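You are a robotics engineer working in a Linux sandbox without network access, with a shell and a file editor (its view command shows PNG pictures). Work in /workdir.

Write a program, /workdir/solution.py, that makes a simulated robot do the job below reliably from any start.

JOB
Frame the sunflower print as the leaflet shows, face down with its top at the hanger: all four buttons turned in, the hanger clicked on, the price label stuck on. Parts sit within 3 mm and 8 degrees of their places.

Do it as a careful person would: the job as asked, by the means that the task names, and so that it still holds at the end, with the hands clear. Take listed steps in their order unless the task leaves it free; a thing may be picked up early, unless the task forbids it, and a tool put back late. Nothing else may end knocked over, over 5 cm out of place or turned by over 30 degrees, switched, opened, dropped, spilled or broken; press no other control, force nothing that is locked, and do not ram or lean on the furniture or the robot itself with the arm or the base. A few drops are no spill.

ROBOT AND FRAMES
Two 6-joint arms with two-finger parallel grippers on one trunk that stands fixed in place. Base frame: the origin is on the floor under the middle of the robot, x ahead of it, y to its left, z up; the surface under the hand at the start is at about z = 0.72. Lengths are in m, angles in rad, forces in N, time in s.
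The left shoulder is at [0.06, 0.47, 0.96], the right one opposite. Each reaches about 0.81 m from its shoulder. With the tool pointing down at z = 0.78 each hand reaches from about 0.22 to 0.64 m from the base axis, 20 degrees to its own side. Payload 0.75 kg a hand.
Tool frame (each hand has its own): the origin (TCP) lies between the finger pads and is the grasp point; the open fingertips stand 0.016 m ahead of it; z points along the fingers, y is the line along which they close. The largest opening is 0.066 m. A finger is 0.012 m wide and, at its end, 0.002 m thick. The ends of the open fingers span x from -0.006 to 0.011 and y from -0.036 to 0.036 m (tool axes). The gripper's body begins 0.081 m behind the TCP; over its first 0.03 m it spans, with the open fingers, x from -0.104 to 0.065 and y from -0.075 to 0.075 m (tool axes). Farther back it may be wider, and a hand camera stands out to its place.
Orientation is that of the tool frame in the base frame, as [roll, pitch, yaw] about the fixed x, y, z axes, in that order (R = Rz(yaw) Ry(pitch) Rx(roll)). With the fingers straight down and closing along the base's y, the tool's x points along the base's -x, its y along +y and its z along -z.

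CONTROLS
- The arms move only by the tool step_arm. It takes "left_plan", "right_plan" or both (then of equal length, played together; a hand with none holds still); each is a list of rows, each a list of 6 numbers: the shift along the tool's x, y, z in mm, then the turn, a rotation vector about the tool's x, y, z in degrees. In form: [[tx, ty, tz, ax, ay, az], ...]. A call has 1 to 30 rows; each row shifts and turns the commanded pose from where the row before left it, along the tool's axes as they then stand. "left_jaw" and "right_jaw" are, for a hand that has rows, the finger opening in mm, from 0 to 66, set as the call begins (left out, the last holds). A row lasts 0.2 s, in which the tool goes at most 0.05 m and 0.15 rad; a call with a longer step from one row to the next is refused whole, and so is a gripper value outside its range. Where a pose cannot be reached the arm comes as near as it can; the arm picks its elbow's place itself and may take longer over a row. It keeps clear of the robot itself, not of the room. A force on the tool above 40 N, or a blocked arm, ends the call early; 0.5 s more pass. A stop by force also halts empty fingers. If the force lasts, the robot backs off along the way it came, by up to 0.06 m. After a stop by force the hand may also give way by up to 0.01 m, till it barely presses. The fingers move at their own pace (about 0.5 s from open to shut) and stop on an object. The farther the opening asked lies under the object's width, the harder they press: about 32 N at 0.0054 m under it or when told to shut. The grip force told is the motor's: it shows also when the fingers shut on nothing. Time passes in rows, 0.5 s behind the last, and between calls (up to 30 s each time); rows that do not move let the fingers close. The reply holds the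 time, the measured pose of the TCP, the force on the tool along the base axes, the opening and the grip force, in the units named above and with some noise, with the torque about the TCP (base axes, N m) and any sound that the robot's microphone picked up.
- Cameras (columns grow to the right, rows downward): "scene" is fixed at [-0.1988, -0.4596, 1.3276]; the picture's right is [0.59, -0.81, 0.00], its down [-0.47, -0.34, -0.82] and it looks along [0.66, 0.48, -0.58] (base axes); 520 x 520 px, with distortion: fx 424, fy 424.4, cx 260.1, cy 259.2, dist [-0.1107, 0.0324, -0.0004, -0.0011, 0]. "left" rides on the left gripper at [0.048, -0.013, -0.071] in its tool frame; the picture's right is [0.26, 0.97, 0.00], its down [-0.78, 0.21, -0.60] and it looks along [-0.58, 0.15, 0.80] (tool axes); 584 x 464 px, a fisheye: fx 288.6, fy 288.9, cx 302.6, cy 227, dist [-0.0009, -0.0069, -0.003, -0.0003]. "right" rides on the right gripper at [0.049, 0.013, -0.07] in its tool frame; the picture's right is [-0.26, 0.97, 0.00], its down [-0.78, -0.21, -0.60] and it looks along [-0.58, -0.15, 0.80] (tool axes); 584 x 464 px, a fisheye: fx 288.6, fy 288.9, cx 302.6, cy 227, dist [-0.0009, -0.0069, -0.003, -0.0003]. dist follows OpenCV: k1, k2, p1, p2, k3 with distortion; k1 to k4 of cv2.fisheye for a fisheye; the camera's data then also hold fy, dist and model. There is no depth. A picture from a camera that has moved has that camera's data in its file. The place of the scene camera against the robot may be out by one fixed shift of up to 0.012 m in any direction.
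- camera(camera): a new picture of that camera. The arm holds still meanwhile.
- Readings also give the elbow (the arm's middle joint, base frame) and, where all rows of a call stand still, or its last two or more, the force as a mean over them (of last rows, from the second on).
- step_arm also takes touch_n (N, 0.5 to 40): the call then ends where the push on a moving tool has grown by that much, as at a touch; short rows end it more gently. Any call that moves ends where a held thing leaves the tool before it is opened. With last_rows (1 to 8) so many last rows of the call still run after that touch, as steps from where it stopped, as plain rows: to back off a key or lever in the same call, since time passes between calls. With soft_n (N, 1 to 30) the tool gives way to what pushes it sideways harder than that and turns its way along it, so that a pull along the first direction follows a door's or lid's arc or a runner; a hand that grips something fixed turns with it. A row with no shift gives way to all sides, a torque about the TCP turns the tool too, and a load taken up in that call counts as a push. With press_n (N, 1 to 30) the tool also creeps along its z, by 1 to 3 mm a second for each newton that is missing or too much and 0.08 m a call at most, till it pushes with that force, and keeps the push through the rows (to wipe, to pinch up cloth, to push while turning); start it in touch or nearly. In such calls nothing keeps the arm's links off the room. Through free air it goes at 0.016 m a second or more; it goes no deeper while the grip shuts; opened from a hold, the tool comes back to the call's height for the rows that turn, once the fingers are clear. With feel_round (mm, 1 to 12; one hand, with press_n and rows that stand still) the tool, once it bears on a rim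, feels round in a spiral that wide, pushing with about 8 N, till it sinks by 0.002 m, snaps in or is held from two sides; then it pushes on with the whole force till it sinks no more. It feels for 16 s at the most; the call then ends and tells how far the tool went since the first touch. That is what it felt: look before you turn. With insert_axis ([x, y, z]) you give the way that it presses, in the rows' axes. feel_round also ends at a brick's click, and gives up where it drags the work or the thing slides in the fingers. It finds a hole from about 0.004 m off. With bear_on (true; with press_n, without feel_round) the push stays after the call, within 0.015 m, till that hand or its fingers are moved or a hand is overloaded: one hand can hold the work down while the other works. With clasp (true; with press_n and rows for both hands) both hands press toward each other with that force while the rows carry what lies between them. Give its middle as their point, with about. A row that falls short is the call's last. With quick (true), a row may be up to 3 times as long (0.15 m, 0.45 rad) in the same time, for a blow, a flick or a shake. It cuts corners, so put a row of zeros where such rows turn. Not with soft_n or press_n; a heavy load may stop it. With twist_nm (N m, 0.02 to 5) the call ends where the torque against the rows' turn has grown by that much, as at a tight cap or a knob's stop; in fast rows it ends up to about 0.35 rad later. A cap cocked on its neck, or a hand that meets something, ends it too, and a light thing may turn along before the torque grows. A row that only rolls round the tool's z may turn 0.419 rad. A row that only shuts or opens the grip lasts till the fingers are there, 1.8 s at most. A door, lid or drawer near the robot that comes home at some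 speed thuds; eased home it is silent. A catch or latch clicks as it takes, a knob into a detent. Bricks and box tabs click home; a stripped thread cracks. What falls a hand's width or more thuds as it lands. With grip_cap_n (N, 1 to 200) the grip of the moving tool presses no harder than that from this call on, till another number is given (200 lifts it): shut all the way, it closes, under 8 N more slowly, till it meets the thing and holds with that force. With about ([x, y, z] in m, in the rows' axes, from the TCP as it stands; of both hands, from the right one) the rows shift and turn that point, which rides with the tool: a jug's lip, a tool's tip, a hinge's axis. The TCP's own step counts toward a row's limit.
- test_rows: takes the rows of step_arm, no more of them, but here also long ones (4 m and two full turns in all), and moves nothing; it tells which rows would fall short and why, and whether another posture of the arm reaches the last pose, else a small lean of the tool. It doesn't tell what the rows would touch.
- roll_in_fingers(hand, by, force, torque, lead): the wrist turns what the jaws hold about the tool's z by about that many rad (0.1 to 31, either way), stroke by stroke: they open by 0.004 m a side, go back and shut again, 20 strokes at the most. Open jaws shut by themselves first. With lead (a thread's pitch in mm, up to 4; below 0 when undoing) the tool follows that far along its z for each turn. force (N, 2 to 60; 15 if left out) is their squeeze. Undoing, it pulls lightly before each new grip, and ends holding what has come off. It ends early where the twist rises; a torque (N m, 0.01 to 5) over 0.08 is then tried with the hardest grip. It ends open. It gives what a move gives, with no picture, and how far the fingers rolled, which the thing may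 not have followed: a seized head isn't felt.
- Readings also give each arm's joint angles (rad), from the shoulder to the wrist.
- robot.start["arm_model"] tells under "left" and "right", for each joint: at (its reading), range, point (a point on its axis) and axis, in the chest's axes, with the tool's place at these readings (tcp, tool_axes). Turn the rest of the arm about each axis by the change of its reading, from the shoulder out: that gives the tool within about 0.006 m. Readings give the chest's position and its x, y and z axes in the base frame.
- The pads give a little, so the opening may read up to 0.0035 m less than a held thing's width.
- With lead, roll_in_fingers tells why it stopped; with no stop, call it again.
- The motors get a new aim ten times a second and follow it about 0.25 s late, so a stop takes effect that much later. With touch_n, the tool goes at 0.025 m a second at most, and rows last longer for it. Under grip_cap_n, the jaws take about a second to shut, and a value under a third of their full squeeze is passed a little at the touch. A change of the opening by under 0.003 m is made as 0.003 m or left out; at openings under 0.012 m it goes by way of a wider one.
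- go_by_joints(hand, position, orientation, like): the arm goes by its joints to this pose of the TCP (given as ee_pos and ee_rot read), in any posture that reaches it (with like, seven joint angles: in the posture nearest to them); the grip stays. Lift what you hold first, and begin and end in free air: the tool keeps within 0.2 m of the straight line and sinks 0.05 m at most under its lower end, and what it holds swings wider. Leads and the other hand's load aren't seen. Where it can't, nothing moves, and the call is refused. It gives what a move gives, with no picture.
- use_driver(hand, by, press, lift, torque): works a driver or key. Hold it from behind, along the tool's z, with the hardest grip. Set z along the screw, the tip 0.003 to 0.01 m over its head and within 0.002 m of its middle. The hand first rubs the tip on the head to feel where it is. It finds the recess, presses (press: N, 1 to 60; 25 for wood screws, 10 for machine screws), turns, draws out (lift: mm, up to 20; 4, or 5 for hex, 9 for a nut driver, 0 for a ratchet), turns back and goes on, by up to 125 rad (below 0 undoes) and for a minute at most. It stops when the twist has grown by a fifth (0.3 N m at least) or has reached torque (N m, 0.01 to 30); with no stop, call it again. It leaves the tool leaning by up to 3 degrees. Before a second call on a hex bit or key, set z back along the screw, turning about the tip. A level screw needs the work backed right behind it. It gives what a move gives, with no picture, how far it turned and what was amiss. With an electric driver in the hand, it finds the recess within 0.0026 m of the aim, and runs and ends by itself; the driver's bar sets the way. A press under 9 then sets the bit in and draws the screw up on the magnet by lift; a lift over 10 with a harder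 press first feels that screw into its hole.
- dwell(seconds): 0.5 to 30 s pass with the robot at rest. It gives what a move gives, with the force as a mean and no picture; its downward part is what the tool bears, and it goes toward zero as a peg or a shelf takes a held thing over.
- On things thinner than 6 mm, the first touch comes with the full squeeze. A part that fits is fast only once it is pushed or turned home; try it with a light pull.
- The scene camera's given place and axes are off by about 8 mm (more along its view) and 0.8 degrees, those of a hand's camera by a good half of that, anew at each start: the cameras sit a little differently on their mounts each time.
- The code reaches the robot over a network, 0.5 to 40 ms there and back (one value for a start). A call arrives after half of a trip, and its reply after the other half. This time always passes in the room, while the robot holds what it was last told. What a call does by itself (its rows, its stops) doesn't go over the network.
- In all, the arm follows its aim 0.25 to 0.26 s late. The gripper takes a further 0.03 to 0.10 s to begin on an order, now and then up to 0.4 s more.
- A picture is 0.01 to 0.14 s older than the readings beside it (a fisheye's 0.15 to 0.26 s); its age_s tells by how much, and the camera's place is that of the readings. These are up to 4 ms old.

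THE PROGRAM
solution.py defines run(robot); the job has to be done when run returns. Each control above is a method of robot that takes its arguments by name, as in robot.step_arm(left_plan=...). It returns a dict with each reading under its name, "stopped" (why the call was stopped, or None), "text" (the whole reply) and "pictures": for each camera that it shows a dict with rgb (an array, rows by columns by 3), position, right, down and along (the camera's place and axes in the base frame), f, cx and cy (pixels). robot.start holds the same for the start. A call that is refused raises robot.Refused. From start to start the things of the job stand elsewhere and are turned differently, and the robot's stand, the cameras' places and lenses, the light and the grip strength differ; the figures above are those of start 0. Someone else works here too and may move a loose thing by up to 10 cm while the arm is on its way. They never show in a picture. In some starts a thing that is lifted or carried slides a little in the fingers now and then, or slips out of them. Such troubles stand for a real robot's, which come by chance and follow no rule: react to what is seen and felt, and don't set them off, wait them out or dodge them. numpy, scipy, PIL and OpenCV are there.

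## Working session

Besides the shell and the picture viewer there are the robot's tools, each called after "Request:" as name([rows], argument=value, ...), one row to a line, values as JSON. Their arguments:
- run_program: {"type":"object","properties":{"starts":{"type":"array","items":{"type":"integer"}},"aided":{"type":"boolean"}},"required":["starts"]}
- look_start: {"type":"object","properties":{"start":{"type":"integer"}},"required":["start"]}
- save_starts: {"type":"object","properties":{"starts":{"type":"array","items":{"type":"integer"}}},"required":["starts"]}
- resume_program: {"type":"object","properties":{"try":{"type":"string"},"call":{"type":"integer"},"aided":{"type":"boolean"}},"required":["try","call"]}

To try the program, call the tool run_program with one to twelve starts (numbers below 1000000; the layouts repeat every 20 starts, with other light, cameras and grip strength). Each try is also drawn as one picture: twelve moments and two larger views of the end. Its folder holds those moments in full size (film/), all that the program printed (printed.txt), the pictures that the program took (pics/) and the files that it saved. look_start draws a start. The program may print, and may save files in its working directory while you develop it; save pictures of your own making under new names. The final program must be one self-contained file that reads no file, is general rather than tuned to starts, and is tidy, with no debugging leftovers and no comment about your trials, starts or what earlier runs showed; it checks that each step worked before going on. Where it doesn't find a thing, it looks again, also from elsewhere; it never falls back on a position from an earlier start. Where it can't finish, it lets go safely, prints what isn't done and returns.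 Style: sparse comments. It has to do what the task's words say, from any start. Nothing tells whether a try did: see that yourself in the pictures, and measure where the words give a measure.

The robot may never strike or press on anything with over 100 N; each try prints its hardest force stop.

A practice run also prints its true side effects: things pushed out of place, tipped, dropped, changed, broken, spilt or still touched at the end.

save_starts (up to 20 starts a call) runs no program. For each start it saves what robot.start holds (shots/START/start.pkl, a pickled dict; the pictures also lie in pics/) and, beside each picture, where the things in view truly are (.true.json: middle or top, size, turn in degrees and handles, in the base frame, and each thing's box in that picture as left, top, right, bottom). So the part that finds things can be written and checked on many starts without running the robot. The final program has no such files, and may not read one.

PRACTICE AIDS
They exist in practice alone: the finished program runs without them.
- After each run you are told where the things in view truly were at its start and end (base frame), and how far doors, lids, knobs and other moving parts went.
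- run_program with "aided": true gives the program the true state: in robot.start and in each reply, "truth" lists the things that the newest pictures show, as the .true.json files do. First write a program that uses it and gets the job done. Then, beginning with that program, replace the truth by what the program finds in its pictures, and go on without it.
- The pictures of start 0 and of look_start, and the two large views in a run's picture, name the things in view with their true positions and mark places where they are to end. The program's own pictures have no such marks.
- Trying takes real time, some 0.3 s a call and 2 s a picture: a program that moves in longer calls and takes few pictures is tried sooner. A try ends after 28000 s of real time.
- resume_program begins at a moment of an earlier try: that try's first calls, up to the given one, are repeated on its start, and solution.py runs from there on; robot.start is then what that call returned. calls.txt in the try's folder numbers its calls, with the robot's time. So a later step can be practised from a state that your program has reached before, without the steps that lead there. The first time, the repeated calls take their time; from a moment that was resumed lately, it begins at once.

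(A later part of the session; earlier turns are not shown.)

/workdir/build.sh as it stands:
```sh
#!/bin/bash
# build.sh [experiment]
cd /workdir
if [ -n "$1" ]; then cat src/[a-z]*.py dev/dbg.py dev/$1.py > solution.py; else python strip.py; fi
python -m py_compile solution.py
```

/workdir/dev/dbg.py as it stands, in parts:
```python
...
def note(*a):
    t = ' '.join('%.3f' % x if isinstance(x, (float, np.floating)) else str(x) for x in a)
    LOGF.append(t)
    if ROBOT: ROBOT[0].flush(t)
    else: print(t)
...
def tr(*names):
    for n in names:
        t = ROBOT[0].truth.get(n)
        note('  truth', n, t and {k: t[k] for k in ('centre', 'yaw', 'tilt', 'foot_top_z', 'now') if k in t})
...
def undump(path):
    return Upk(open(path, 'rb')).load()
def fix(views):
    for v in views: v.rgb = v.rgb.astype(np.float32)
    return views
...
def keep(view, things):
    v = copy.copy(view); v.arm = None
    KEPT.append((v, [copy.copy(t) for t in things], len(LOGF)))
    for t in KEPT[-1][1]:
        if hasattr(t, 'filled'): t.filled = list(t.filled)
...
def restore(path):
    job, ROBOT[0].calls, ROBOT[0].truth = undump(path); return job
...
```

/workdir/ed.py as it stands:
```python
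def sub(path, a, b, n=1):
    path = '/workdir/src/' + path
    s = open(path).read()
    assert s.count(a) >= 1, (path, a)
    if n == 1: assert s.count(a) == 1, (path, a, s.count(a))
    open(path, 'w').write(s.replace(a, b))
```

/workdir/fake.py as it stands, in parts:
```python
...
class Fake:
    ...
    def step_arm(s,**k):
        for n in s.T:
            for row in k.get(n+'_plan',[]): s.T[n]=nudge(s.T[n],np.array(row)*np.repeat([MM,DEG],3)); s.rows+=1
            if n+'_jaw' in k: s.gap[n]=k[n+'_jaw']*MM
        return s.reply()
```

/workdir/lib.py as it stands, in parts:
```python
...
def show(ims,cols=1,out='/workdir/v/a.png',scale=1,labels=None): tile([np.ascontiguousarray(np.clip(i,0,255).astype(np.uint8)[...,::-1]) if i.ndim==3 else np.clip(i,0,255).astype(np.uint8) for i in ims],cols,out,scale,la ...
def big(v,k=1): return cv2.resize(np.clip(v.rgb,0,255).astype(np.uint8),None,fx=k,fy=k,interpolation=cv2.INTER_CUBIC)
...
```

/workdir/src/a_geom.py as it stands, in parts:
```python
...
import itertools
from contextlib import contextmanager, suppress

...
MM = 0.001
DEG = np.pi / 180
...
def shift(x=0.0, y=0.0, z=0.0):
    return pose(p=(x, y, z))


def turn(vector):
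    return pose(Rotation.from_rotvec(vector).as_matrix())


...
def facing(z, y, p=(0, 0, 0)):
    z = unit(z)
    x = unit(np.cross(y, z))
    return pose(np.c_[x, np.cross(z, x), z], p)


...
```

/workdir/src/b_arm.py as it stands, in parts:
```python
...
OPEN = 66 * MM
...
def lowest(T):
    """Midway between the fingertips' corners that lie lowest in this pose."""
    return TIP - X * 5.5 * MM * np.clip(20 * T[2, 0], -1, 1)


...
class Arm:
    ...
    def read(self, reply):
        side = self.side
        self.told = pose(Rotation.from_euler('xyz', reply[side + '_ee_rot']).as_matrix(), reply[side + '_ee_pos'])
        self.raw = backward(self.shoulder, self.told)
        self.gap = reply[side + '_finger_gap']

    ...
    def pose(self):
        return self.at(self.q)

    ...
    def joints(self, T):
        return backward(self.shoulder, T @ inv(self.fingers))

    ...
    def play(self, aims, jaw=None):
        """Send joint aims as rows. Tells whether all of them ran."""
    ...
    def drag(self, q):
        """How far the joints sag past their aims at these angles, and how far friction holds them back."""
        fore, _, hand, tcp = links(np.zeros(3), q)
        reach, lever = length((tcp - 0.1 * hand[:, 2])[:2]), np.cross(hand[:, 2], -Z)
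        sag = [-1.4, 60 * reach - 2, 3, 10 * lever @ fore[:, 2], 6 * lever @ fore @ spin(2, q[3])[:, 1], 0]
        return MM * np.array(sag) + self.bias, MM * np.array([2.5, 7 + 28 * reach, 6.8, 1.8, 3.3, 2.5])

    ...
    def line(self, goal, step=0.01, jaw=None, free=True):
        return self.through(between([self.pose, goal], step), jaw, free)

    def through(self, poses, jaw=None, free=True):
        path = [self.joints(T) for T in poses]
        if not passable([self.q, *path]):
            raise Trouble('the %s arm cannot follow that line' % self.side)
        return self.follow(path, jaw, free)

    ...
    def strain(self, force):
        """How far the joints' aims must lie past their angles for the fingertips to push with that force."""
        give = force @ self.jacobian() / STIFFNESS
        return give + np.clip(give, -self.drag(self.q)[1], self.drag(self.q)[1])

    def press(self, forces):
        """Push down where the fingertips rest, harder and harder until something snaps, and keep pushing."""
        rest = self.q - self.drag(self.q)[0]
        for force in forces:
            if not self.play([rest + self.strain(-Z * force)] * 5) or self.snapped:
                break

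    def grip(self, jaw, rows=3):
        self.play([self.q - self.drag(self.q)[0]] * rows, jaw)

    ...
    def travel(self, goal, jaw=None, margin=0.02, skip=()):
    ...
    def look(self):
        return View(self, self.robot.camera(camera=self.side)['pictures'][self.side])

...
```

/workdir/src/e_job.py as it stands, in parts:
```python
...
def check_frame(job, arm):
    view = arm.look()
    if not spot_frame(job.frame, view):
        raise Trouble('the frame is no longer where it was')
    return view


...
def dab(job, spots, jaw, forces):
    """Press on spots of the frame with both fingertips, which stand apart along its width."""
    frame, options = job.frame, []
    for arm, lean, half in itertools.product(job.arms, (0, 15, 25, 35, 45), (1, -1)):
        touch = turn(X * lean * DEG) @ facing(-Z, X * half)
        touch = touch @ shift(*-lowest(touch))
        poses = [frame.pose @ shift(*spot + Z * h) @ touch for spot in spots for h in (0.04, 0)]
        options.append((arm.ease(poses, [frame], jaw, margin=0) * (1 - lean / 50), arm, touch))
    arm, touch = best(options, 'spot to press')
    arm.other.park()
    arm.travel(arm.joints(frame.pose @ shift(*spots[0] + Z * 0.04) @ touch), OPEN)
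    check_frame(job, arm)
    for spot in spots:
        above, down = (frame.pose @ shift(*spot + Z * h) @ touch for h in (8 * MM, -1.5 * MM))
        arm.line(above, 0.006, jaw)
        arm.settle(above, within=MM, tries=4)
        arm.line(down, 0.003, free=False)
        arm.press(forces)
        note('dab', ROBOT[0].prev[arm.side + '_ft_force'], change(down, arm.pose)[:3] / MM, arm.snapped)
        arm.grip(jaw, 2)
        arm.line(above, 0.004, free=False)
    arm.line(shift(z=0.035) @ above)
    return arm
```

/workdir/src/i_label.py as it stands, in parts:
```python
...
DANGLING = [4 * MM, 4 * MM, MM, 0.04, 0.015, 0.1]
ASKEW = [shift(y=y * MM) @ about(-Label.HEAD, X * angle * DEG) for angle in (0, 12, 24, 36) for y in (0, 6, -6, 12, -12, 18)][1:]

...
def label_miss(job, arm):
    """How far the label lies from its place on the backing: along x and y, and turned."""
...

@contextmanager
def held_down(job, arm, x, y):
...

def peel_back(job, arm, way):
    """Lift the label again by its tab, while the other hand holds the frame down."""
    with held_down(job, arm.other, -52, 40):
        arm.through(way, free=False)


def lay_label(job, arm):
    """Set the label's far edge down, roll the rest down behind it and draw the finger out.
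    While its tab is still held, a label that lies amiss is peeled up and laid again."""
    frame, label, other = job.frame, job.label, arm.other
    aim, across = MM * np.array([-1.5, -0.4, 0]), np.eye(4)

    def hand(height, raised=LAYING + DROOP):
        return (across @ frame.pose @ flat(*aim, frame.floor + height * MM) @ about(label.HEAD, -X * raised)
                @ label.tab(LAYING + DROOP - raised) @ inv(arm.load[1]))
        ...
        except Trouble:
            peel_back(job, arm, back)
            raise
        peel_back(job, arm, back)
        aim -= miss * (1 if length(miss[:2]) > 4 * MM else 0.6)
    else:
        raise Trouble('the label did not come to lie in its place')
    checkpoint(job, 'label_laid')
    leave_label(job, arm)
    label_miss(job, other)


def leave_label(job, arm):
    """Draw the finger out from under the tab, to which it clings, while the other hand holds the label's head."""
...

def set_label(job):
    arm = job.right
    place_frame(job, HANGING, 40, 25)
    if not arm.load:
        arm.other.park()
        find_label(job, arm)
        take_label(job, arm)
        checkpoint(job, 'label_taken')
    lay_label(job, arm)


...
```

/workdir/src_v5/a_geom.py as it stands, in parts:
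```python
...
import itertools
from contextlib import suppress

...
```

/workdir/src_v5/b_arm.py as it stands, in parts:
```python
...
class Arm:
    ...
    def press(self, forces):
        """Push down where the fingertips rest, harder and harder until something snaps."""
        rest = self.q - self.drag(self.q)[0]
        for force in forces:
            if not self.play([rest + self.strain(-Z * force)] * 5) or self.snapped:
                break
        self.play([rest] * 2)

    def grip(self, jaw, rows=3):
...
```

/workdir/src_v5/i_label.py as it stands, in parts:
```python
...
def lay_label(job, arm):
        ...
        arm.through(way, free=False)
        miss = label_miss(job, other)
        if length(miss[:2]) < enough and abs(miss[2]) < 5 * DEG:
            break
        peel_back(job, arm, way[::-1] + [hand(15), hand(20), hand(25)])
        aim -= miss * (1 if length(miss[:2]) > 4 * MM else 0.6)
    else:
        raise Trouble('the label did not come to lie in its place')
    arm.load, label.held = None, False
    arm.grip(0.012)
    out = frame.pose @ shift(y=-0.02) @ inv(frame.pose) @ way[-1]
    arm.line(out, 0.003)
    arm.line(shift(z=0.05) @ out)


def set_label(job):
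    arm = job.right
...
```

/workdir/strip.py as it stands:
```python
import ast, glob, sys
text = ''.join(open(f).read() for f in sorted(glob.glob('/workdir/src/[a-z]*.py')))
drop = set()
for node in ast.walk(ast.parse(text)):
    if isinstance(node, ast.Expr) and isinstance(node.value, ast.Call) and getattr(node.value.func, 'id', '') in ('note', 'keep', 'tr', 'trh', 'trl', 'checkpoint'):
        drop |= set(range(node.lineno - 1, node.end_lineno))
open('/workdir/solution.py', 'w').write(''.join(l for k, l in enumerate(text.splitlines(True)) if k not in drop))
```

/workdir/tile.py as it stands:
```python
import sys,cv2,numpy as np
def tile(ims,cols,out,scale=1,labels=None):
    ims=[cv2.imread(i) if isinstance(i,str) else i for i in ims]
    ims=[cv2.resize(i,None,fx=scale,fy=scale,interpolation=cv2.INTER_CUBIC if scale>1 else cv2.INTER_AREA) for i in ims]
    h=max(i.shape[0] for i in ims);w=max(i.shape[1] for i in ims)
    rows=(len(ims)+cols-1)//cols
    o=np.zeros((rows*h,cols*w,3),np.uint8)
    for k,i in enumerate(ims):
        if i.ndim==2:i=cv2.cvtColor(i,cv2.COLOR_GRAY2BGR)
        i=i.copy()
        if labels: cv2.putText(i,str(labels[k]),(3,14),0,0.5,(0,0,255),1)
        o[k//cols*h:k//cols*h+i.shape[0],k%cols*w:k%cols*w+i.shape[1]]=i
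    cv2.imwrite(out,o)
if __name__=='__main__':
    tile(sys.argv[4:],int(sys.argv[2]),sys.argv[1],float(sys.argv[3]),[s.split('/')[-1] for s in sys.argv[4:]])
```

View /workdir/v/a.png

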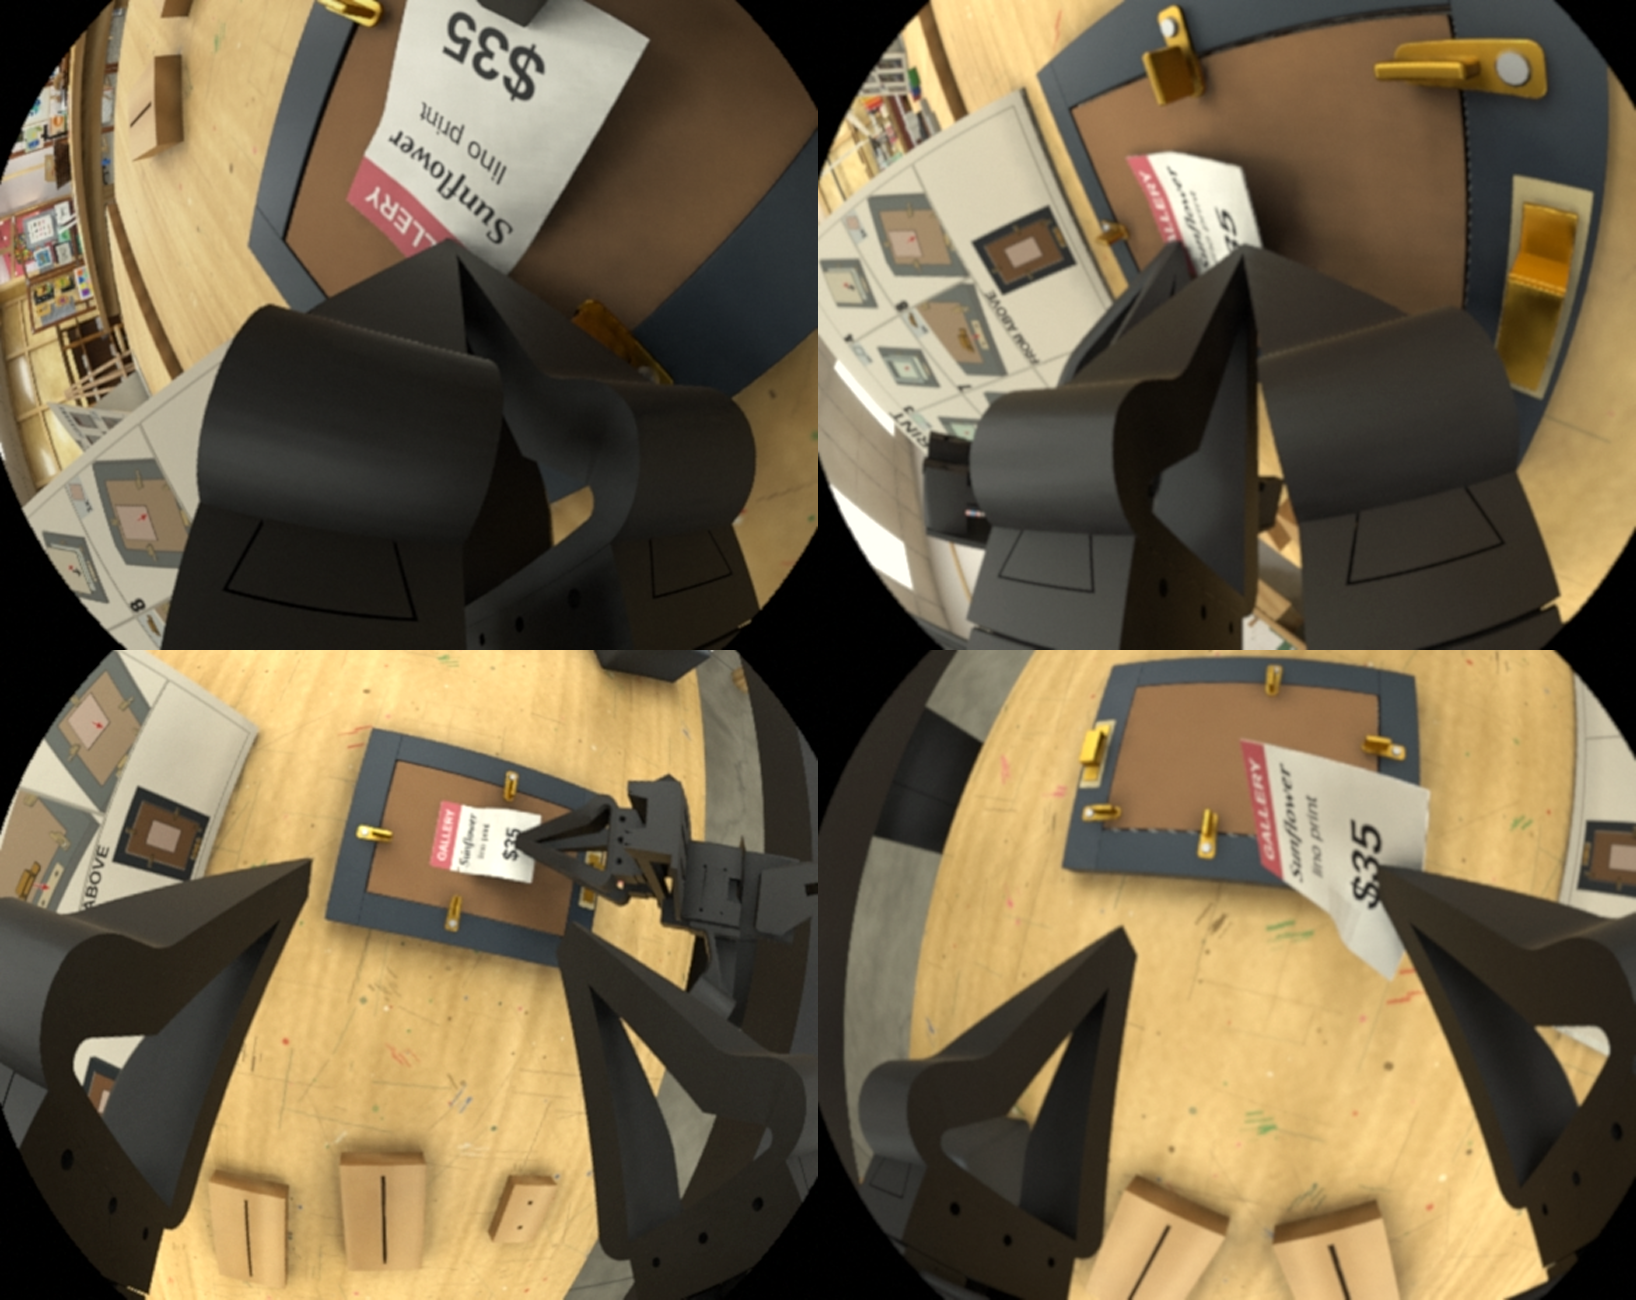

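```bash
cd /workdir && grep -n "label\|scoop\|beside\|flat\|settle\|step19" runs/077_start196/notes.txt | grep -A14 "step19" | cut -c1-160; sed -n '394,413p' runs/077_start196/calls.txt | cut -c1-150; cat dev/peek.py
```

```text
240:[390 814s] dumped step19
241:[392 818s] label 0.843 1.000 [ 0.2959 -0.3464  0.7953] -66.458
242:[392 818s]   truth price label None
243:[392 818s] scoop 76.000
244:[394 822s] label 0.883 1.000 [ 0.2967 -0.3468  0.7948] -66.415
245:[394 822s]   truth price label None
246:[394 822s] beside [-0.4419 -0.4464 -0.4547 -0.4585]
247:[401 830s] settle 0.739
248:[403 835s] flat 0.737 [ 0.0649 -0.3037  0.71    6.0281  0.718  -3.9697]
249:[403 835s]   truth price label None
250:[411 847s] label gap 0.000
251:[411 847s]   truth price label None
252:[411 847s] dumped label_taken
256:[420 871s] label miss 1.000 [-1.3941  1.4707] 3.637
259:[429 899s] label miss 1.000 [0.8025 2.3301] 1.567
394 821.9 s camera
395 824.6 s step_arm
396 825.5 s step_arm
397 826.4 s step_arm
398 827.4 s step_arm
399 828.3 s step_arm
400 829.2 s step_arm
401 830.1 s step_arm
402 835.0 s step_arm
403 835.0 s camera
404 836.1 s step_arm
405 837.3 s step_arm
406 838.4 s step_arm
407 839.5 s step_arm
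408 840.6 s step_arm
409 841.7 s step_arm
410 842.8 s step_arm
411 846.9 s step_arm
412 853.6 s step_arm
413 856.9 s step_arm
@experiment
def run(robot):
    job = restore('/workdir/runs/077_start196/label_taken.pkl'); arm = job.right
    tr('price label'); keep(arm.look(), []); tr('price label')
```

```bash
cd /workdir && rm -f v/a.png; cat > t69.py <<'EOF'
from lib import *
import sys
ims, labs = [], []
for run in ['077_start196', '084_start196', '077_start181', '077_start186', '077_start187', '077_start191']:
    K = undump('runs/%s/kept.pkl' % run)
    lines = [l for l in open('runs/%s/notes.txt' % run).read().split('\n') if l.startswith('[') and not any(w in l for w in ('] STOPPED', '] SHORT', '] SOUND', ']   moved'))]
    for v, things, n in K:
        if '] flat ' in lines[n - 1]:
            fix([v]); ims.append(big(v, 4)[130*4:330*4, 330*4:520*4]); labs.append(run)
show(ims, 3, labels=labs, scale=0.7)
EOF
python t69.py
```

```text
(no output)
```

View /workdir/v/a.png

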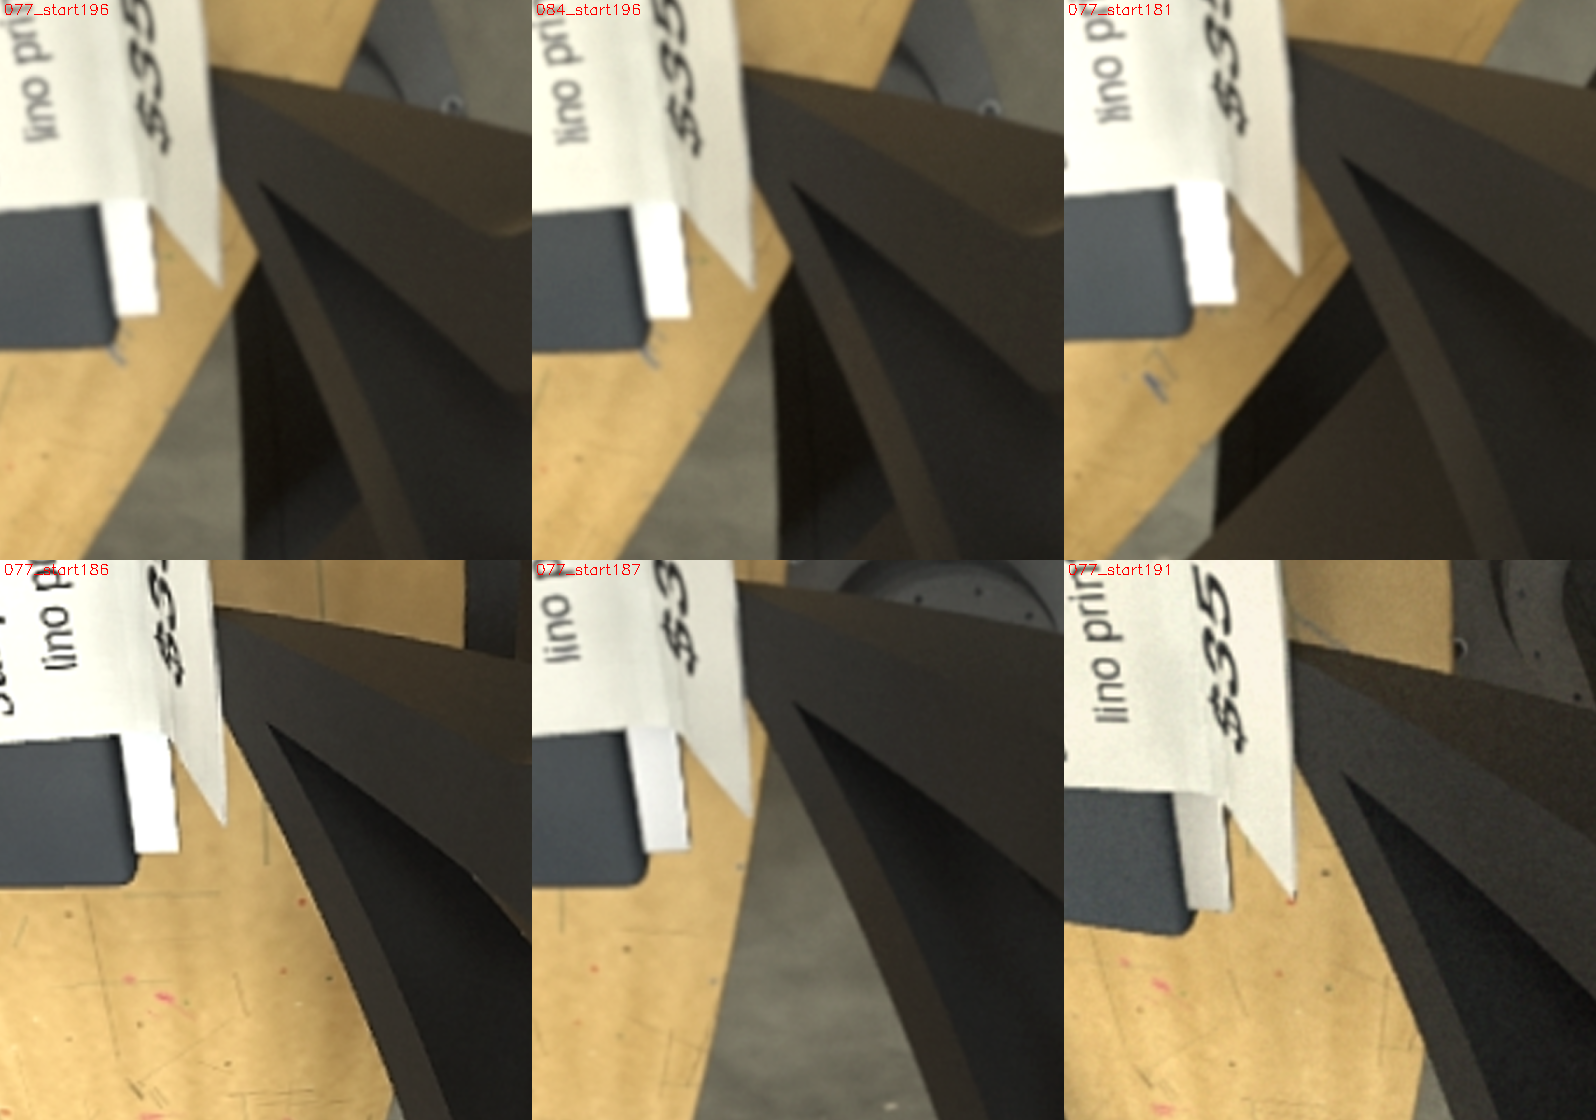

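```bash
cd /workdir && cat > dev/peek2.py <<'EOF'
@experiment
def run(robot):
    job = restore('/workdir/runs/077_start196/label_taken.pkl'); arm = job.right
    arm.read(robot.start); note(arm.gap / MM)
    keep(arm.look(), []); tr('price label')
    for k in range(2):
        arm.read(robot.step_arm(right_plan=[[0] * 6] * 3, right_jaw=[0, 20][k])); note(arm.gap / MM)
        keep(arm.look(), []); tr('price label')
EOF
./build.sh peek2
```

```text
(no output)
```

Request:
resume_program(try="077_start196", call=409, aided=true)

```text
start 196: the program ran to its end; ended at 844 s after 5 calls; force stops 0; side effects: framing label is still touched; picture: runs/089_start196/film.png
truly, at the start (base frame, m): picture frame middle [0.399, -0.059, 0.728], turned -91.0 degrees; glass pane middle [0.465, 0.305, 0.802], turned -79.0 degrees; window mat middle [0.481, -0.313, 0.802], turned -97.0 degrees; sunflower print middle [0.579, 0.359, 0.802], turned -87.0 degrees; backing board middle [0.613, -0.28, 0.802], turned -55.0 degrees; price label middle [0.294, -0.341, 0.795], turned -66.0 degrees; picture hanger middle [0.383, 0.189, 0.725], turned 18.0 degrees; label feeder middle [0.335, -0.322, 0.757], turned -66.0 degrees; left turn button middle [0.401, 0.002, 0.741], turned to 0.0 degrees (shut 0.0, open 90.0); sheet holder middle [0.479, -0.313, 0.731], turned -97.0 degrees; bottom turn button middle [0.485, -0.039, 0.741], turned to 0.0 degrees (shut 0.0, open 90.0); top turn button middle [0.313, -0.11, 0.741], turned to 0.0 degrees (shut 0.0, open 90.0); right turn button middle [0.396, -0.119, 0.741], turned to 0.0 degrees (shut 0.0, open 90.0); hanger block middle [0.34, 0.29, 0.729], turned -90.0 degrees; sheet holder middle [0.467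, 0.305, 0.731], turned -79.0 degrees; sheet holder middle [0.613, -0.28, 0.731], turned -55.0 degrees
truly, at the end (base frame, m): picture frame middle [0.474, 0.006, 0.728], turned -89.0 degrees; backing board middle [0.473, 0.005, 0.733], turned -89.0 degrees; price label middle [0.302, -0.337, 0.805], turned -66.0 degrees; picture hanger middle [0.382, 0.004, 0.738], turned 91.0 degrees; label feeder middle [0.335, -0.322, 0.757], turned -66.0 degrees; sheet holder middle [0.477, -0.313, 0.731], turned -97.0 degrees; hanger block middle [0.34, 0.29, 0.729], turned -90.0 degrees; sheet holder middle [0.467, 0.305, 0.731], turned -79.0 degrees; top turn button middle [0.399, -0.037, 0.741], turned to 90.0 degrees (shut 0.0, open 90.0); sheet holder middle [0.609, -0.281, 0.731], turned -55.0 degrees; right turn button middle [0.462, -0.045, 0.741], turned to 90.0 degrees (shut 0.0, open 90.0); sheet holder middle [0.582, 0.359, 0.731], turned -87.0 degrees
truly, parts that move: left turn button turns from 0 (shut) to 90 (open) degrees: 0 at the start, 0 to 90 on the way, 90 at the end; bottom turn button turns from 0 (shut) to 90 (open) degrees: 0 at the start, 0 to 90 on the way, 90 at the end; top turn button turns from 0 (shut) to 90 (open) degrees: 0 at the start, 0 to 90 on the way, 90 at the end; right turn button turns from 0 (shut) to 90 (open) degrees: 0 at the start, 0 to 90 on the way, 90 at the end
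```

```bash
cd /workdir && cut -c1-200 runs/089_start196/notes.txt; rm -f v/a.png; python - <<'EOF'
from lib import *
K = undump('runs/089_start196/kept.pkl')
ims=[big(fix([v])[0],3)[60*3:400*3,200*3:400*3] for v,_,_ in K]
show(ims,3,scale=0.8)
EOF
```

```text
[411 842s] 10.700
[412 842s]   truth price label {'centre': [0.303, -0.337, 0.807], 'yaw': -66.0, 'tilt': 17, 'foot_top_z': [0.795, 0.819]}
[413 843s] 0.800
[414 843s]   truth price label {'centre': [0.307, -0.335, 0.807], 'yaw': -66.0, 'tilt': 0, 'foot_top_z': [0.795, 0.819]}
[415 844s] 19.800
[416 844s]   truth price label {'centre': [0.302, -0.337, 0.805], 'yaw': -66.0, 'tilt': 11, 'foot_top_z': [0.795, 0.816]}
[416 844s] dumped kept
[416 844s] dumped lags
```

View /workdir/v/a.png

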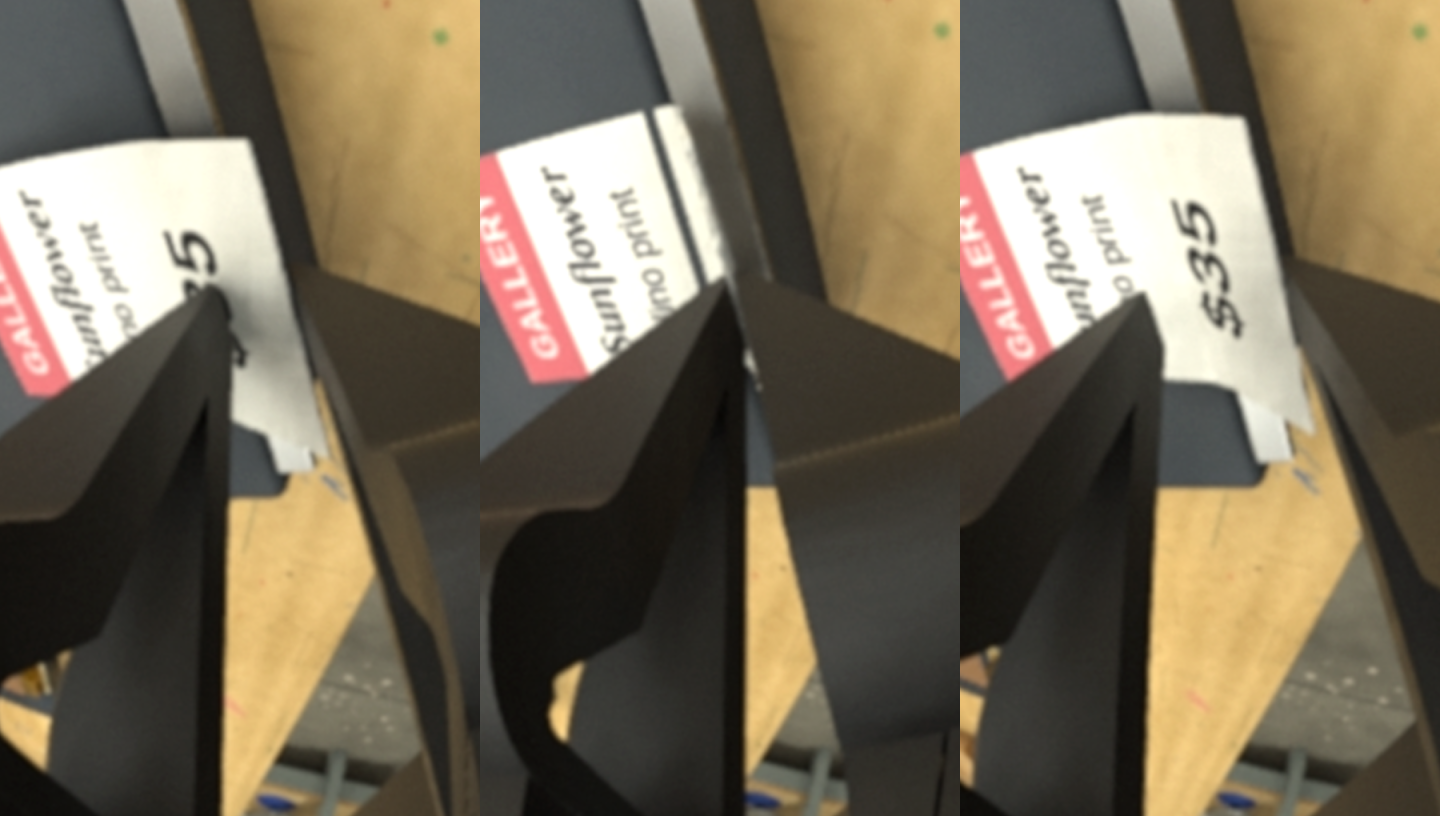

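```bash
cd /workdir && grep -H "label gap" runs/0[5-8]*/notes.txt | sed 's/runs.//; s/.notes.txt:.*label gap//' | tr '\n' ';'; echo; cut -c1-200 runs/084_start196/notes.txt | grep -v moved | head -40
```

```text
059_start112 0.300;060_start114 0.000;062_start107 0.000;062_start109 0.000;062_start110 0.000;062_start111 0.000;062_start113 0.000;062_start115 0.400;062_start116 0.000;062_start117 0.000;062_start118 0.200;062_start119 0.000;065_start121 0.200;065_start122 0.000;065_start123 0.000;065_start124 0.000;065_start125 0.000;065_start126 0.000;065_start126 0.000;065_start126 0.000;065_start126 0.000;065_start128 0.000;065_start132 0.000;065_start134 0.000;069_start123 0.000;072_start120 0.000;073_start140 0.000;073_start141 0.000;073_start146 0.000;073_start147 0.000;073_start151 0.000;073_start153 0.000;073_start156 0.000;073_start157 0.200;073_start159 0.000;076_start162 0.000;076_start163 0.000;076_start164 0.000;076_start165 0.000;076_start168 0.200;076_start169 0.000;076_start174 0.000;076_start175 0.300;076_start178 0.000;077_start172 0.000;077_start181 0.000;077_start186 0.000;077_start187 0.300;077_start191 0.000;077_start193 0.000;077_start196 0.000;077_start197 0.200;084_start196 0.000;
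[392 818s] label 0.859 1.000 [ 0.2953 -0.346   0.7954] -66.479
[392 818s]   truth price label {'centre': [0.294, -0.341, 0.795], 'yaw': -66.0, 'tilt': 0, 'foot_top_z': [0.795, 0.796]}
[392 818s] scoop 76.000
[394 822s] label 0.881 1.000 [ 0.2963 -0.346   0.795 ] -66.294
[394 822s]   truth price label {'centre': [0.294, -0.341, 0.795], 'yaw': -66.0, 'tilt': 0, 'foot_top_z': [0.795, 0.796]}
[394 822s] beside [-0.4521 -0.4579 -0.4541 -0.4661]
[400 829s] settle 0.641
[402 834s] flat 0.742 [ 1.1396 -0.2732  0.57    5.177   0.8913 -7.0192]
[402 834s]   truth price label {'centre': [0.3, -0.338, 0.807], 'yaw': -66.0, 'tilt': 0, 'foot_top_z': [0.795, 0.818]}
[404 835s]   truth price label {'centre': [0.3, -0.338, 0.807], 'yaw': -66.0, 'tilt': 0, 'foot_top_z': [0.795, 0.818]}
[404 835s] gap 65.800 [  0.4 -21.6  14. ]
[406 836s]   truth price label {'centre': [0.299, -0.338, 0.806], 'yaw': -66.0, 'tilt': 0, 'foot_top_z': [0.795, 0.818]}
[406 836s] gap 54.800 [  0.7 -22.6  14. ]
[408 838s]   truth price label {'centre': [0.299, -0.338, 0.807], 'yaw': -66.0, 'tilt': 0, 'foot_top_z': [0.795, 0.818]}
[408 838s] gap 43.700 [  0.8 -22.1  13.8]
[410 839s]   truth price label {'centre': [0.299, -0.338, 0.806], 'yaw': -66.0, 'tilt': 0, 'foot_top_z': [0.795, 0.818]}
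[410 839s] gap 32.800 [  1.  -22.8  13.5]
[412 840s]   truth price label {'centre': [0.299, -0.338, 0.807], 'yaw': -66.0, 'tilt': 0, 'foot_top_z': [0.795, 0.818]}
[412 840s] gap 21.700 [  0.9 -21.9  13.4]
[414 841s]   truth price label {'centre': [0.299, -0.338, 0.807], 'yaw': -66.0, 'tilt': 0, 'foot_top_z': [0.795, 0.818]}
[414 841s] gap 10.700 [  0.8 -22.2  13.2]
[417 846s]   truth price label {'centre': [0.305, -0.334, 0.858], 'yaw': -66.0, 'tilt': 77, 'foot_top_z': [0.822, 0.895]}
[417 846s] gap 0.000 [ 0.2  7.2 90. ]
[417 846s] label gap 0.000
[417 846s]   truth price label {'centre': [0.305, -0.334, 0.858], 'yaw': -66.0, 'tilt': 77, 'foot_top_z': [0.822, 0.895]}
[417 846s] dumped kept
[417 846s] dumped lags
```

```bash
cd /workdir && python - <<'EOF'
from ed import sub
sub('b_arm.py', '''        """Push down where the fingertips rest, harder and harder until something snaps, and keep pushing."""
        rest = self.q - self.drag(self.q)[0]
        for force in forces:
            if not self.play([rest + self.strain(-Z * force)] * 5) or self.snapped:
                break
''', '''        """Push down where the fingertips rest, harder and harder until something snaps."""
        rest = self.q - self.drag(self.q)[0]
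        for force in forces:
            if not self.play([rest + self.strain(-Z * force)] * 5) or self.snapped:
                break
        self.play([rest] * 2)
''')
sub('e_job.py', '''        arm.grip(jaw, 2)
''', '')
sub('a_geom.py', 'from contextlib import contextmanager, suppress', 'from contextlib import suppress')
s = open('src/i_label.py').read()
a = s.index('@contextmanager'); b = s.index('def lay_label')
s = s[:a] + '''def peel_back(job, arm, way):
    """Lift the label again by its tab, while the other hand leaves its post to hold the frame down."""
    other, post = arm.other, arm.other.q
    touch = turn(Z * 13 * DEG) @ turn(-Y * 45 * DEG) @ facing(-Z, -X)
    above, down = (job.frame.pose @ shift(-0.052, 0.04, z) @ touch @ shift(*-lowest(touch)) for z in (0.045, 0.006))
    other.travel(other.joints(above), 0, 0.005)
    other.line(down, 0.005, free=False)
    arm.through(way, free=False)
    other.line(above)
    other.travel(post, OPEN, 0.005)
    check_frame(job, other)


''' + s[b:]
a = s.index('    leave_label(job, arm)\n'); b = s.index('def set_label')
s = s[:a] + '''    arm.load, label.held = None, False
    arm.grip(0.012)
    arm.line(shift(*-0.022 * frame.pose[:3, 1]) @ arm.pose, 0.003, free=False)
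    arm.line(shift(z=0.05) @ arm.pose)
    label_miss(job, other)


''' + s[b:]
open('src/i_label.py', 'w').write(s)
sub('i_label.py', 'for angle in (0, 12, 24, 36) for y in (0, 6, -6, 12, -12, 18)][1:]', 'for angle in (0, 12) for y in (0, 6, -6, 12, -12)][1:]')
EOF
diff <(sed -n '/^def lay_label/,/^def set_label/p' src_v5/i_label.py) <(sed -n '/^def lay_label/,/^def set_label/p' src/i_label.py); cat dev/full.py; cat sum.py; ./build.sh full
```

```text
5c5
<     aim, across = MM * np.array([-1.3, -0.4, 0]), np.eye(4)
---
>     aim, across = MM * np.array([-1.5, -0.4, 0]), np.eye(4)
14c14
<     watch(job, arm, DANGLING, [shift(y=y * MM) for y in (6, -6, 12, -12)])
---
>     watch(job, arm, DANGLING, ASKEW)
20a21
>         back = way[::-1] + [hand(15), hand(20), hand(25)]
23,26c24,31
<         miss = label_miss(job, other)
<         if length(miss[:2]) < enough and abs(miss[2]) < 5 * DEG:
<             break
<         peel_back(job, arm, way[::-1] + [hand(15), hand(20), hand(25)])
---
>         try:
>             miss = label_miss(job, other) + SPREADING
>             if length(miss[:2]) < enough and abs(miss[2]) < 5 * DEG:
>                 break
>         except Trouble:
>             peel_back(job, arm, back)
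>             raise
>         peel_back(job, arm, back)
29a35
>     checkpoint(job, 'label_laid')
32,34c38,40
<     out = frame.pose @ shift(y=-0.02) @ inv(frame.pose) @ way[-1]
<     arm.line(out, 0.003)
<     arm.line(shift(z=0.05) @ out)
---
>     arm.line(shift(*-0.022 * frame.pose[:3, 1]) @ arm.pose, 0.003, free=False)
>     arm.line(shift(z=0.05) @ arm.pose)
>     label_miss(job, other)
_run = run
@experiment
def run(robot):
    _run(robot)
    note('END')
import re,glob,sys
for run in sorted(glob.glob('/workdir/runs/%s_start*'%sys.argv[1])):
    T=open(run+'/notes.txt').read(); L=T.split('\n')
    pr=open(run+'/printed.txt').read().strip().replace('\n',' | ')
    def g(p): return re.findall(p,T)
    lab=g(r'true in frame price label (\[.*?\]) (\S+) (\d+)'); han=g(r'true in frame picture hanger (\[.*?\]) (\S+) (\d+)')
    w=[re.search(r'\] \[(.*?)\]',a[a.index('watch'):]).group(1).split()[:4] for a,b in zip(L,L[1:]) if '] watch' in a and 'picture hanger' in b]
    print(run.split('start')[1],'t',g(r'(\d+)s\]')[-1],'scoop',g(r'scoop (\d+)'),'flat',g(r'flat (\S+)'),'miss',[re.sub(' +',' ',m) for m in g(r'label miss \S+ (\[.*?\])')],'\n    label',lab[-1:],'hanger',han[-1:],'grip',w[:1],'gaps',[x for x in g(r'\] gap (\S+)\n')],'stops',len(g('STOPPED')),'short',len(g('SHORT')),'\n    ',pr[:400])
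```

```bash
cd /workdir && python - <<'EOF'
from ed import sub
sub('i_label.py', '''    arm.line(shift(*-0.022 * frame.pose[:3, 1]) @ arm.pose, 0.003, free=False)
    arm.line(shift(z=0.05) @ arm.pose)
''', '''    out = shift(*-0.02 * frame.pose[:3, 1]) @ way[-1]
    arm.line(out, 0.003)
    arm.line(shift(z=0.05) @ out)
''')
EOF
./build.sh full
```

```text
(no output)
```

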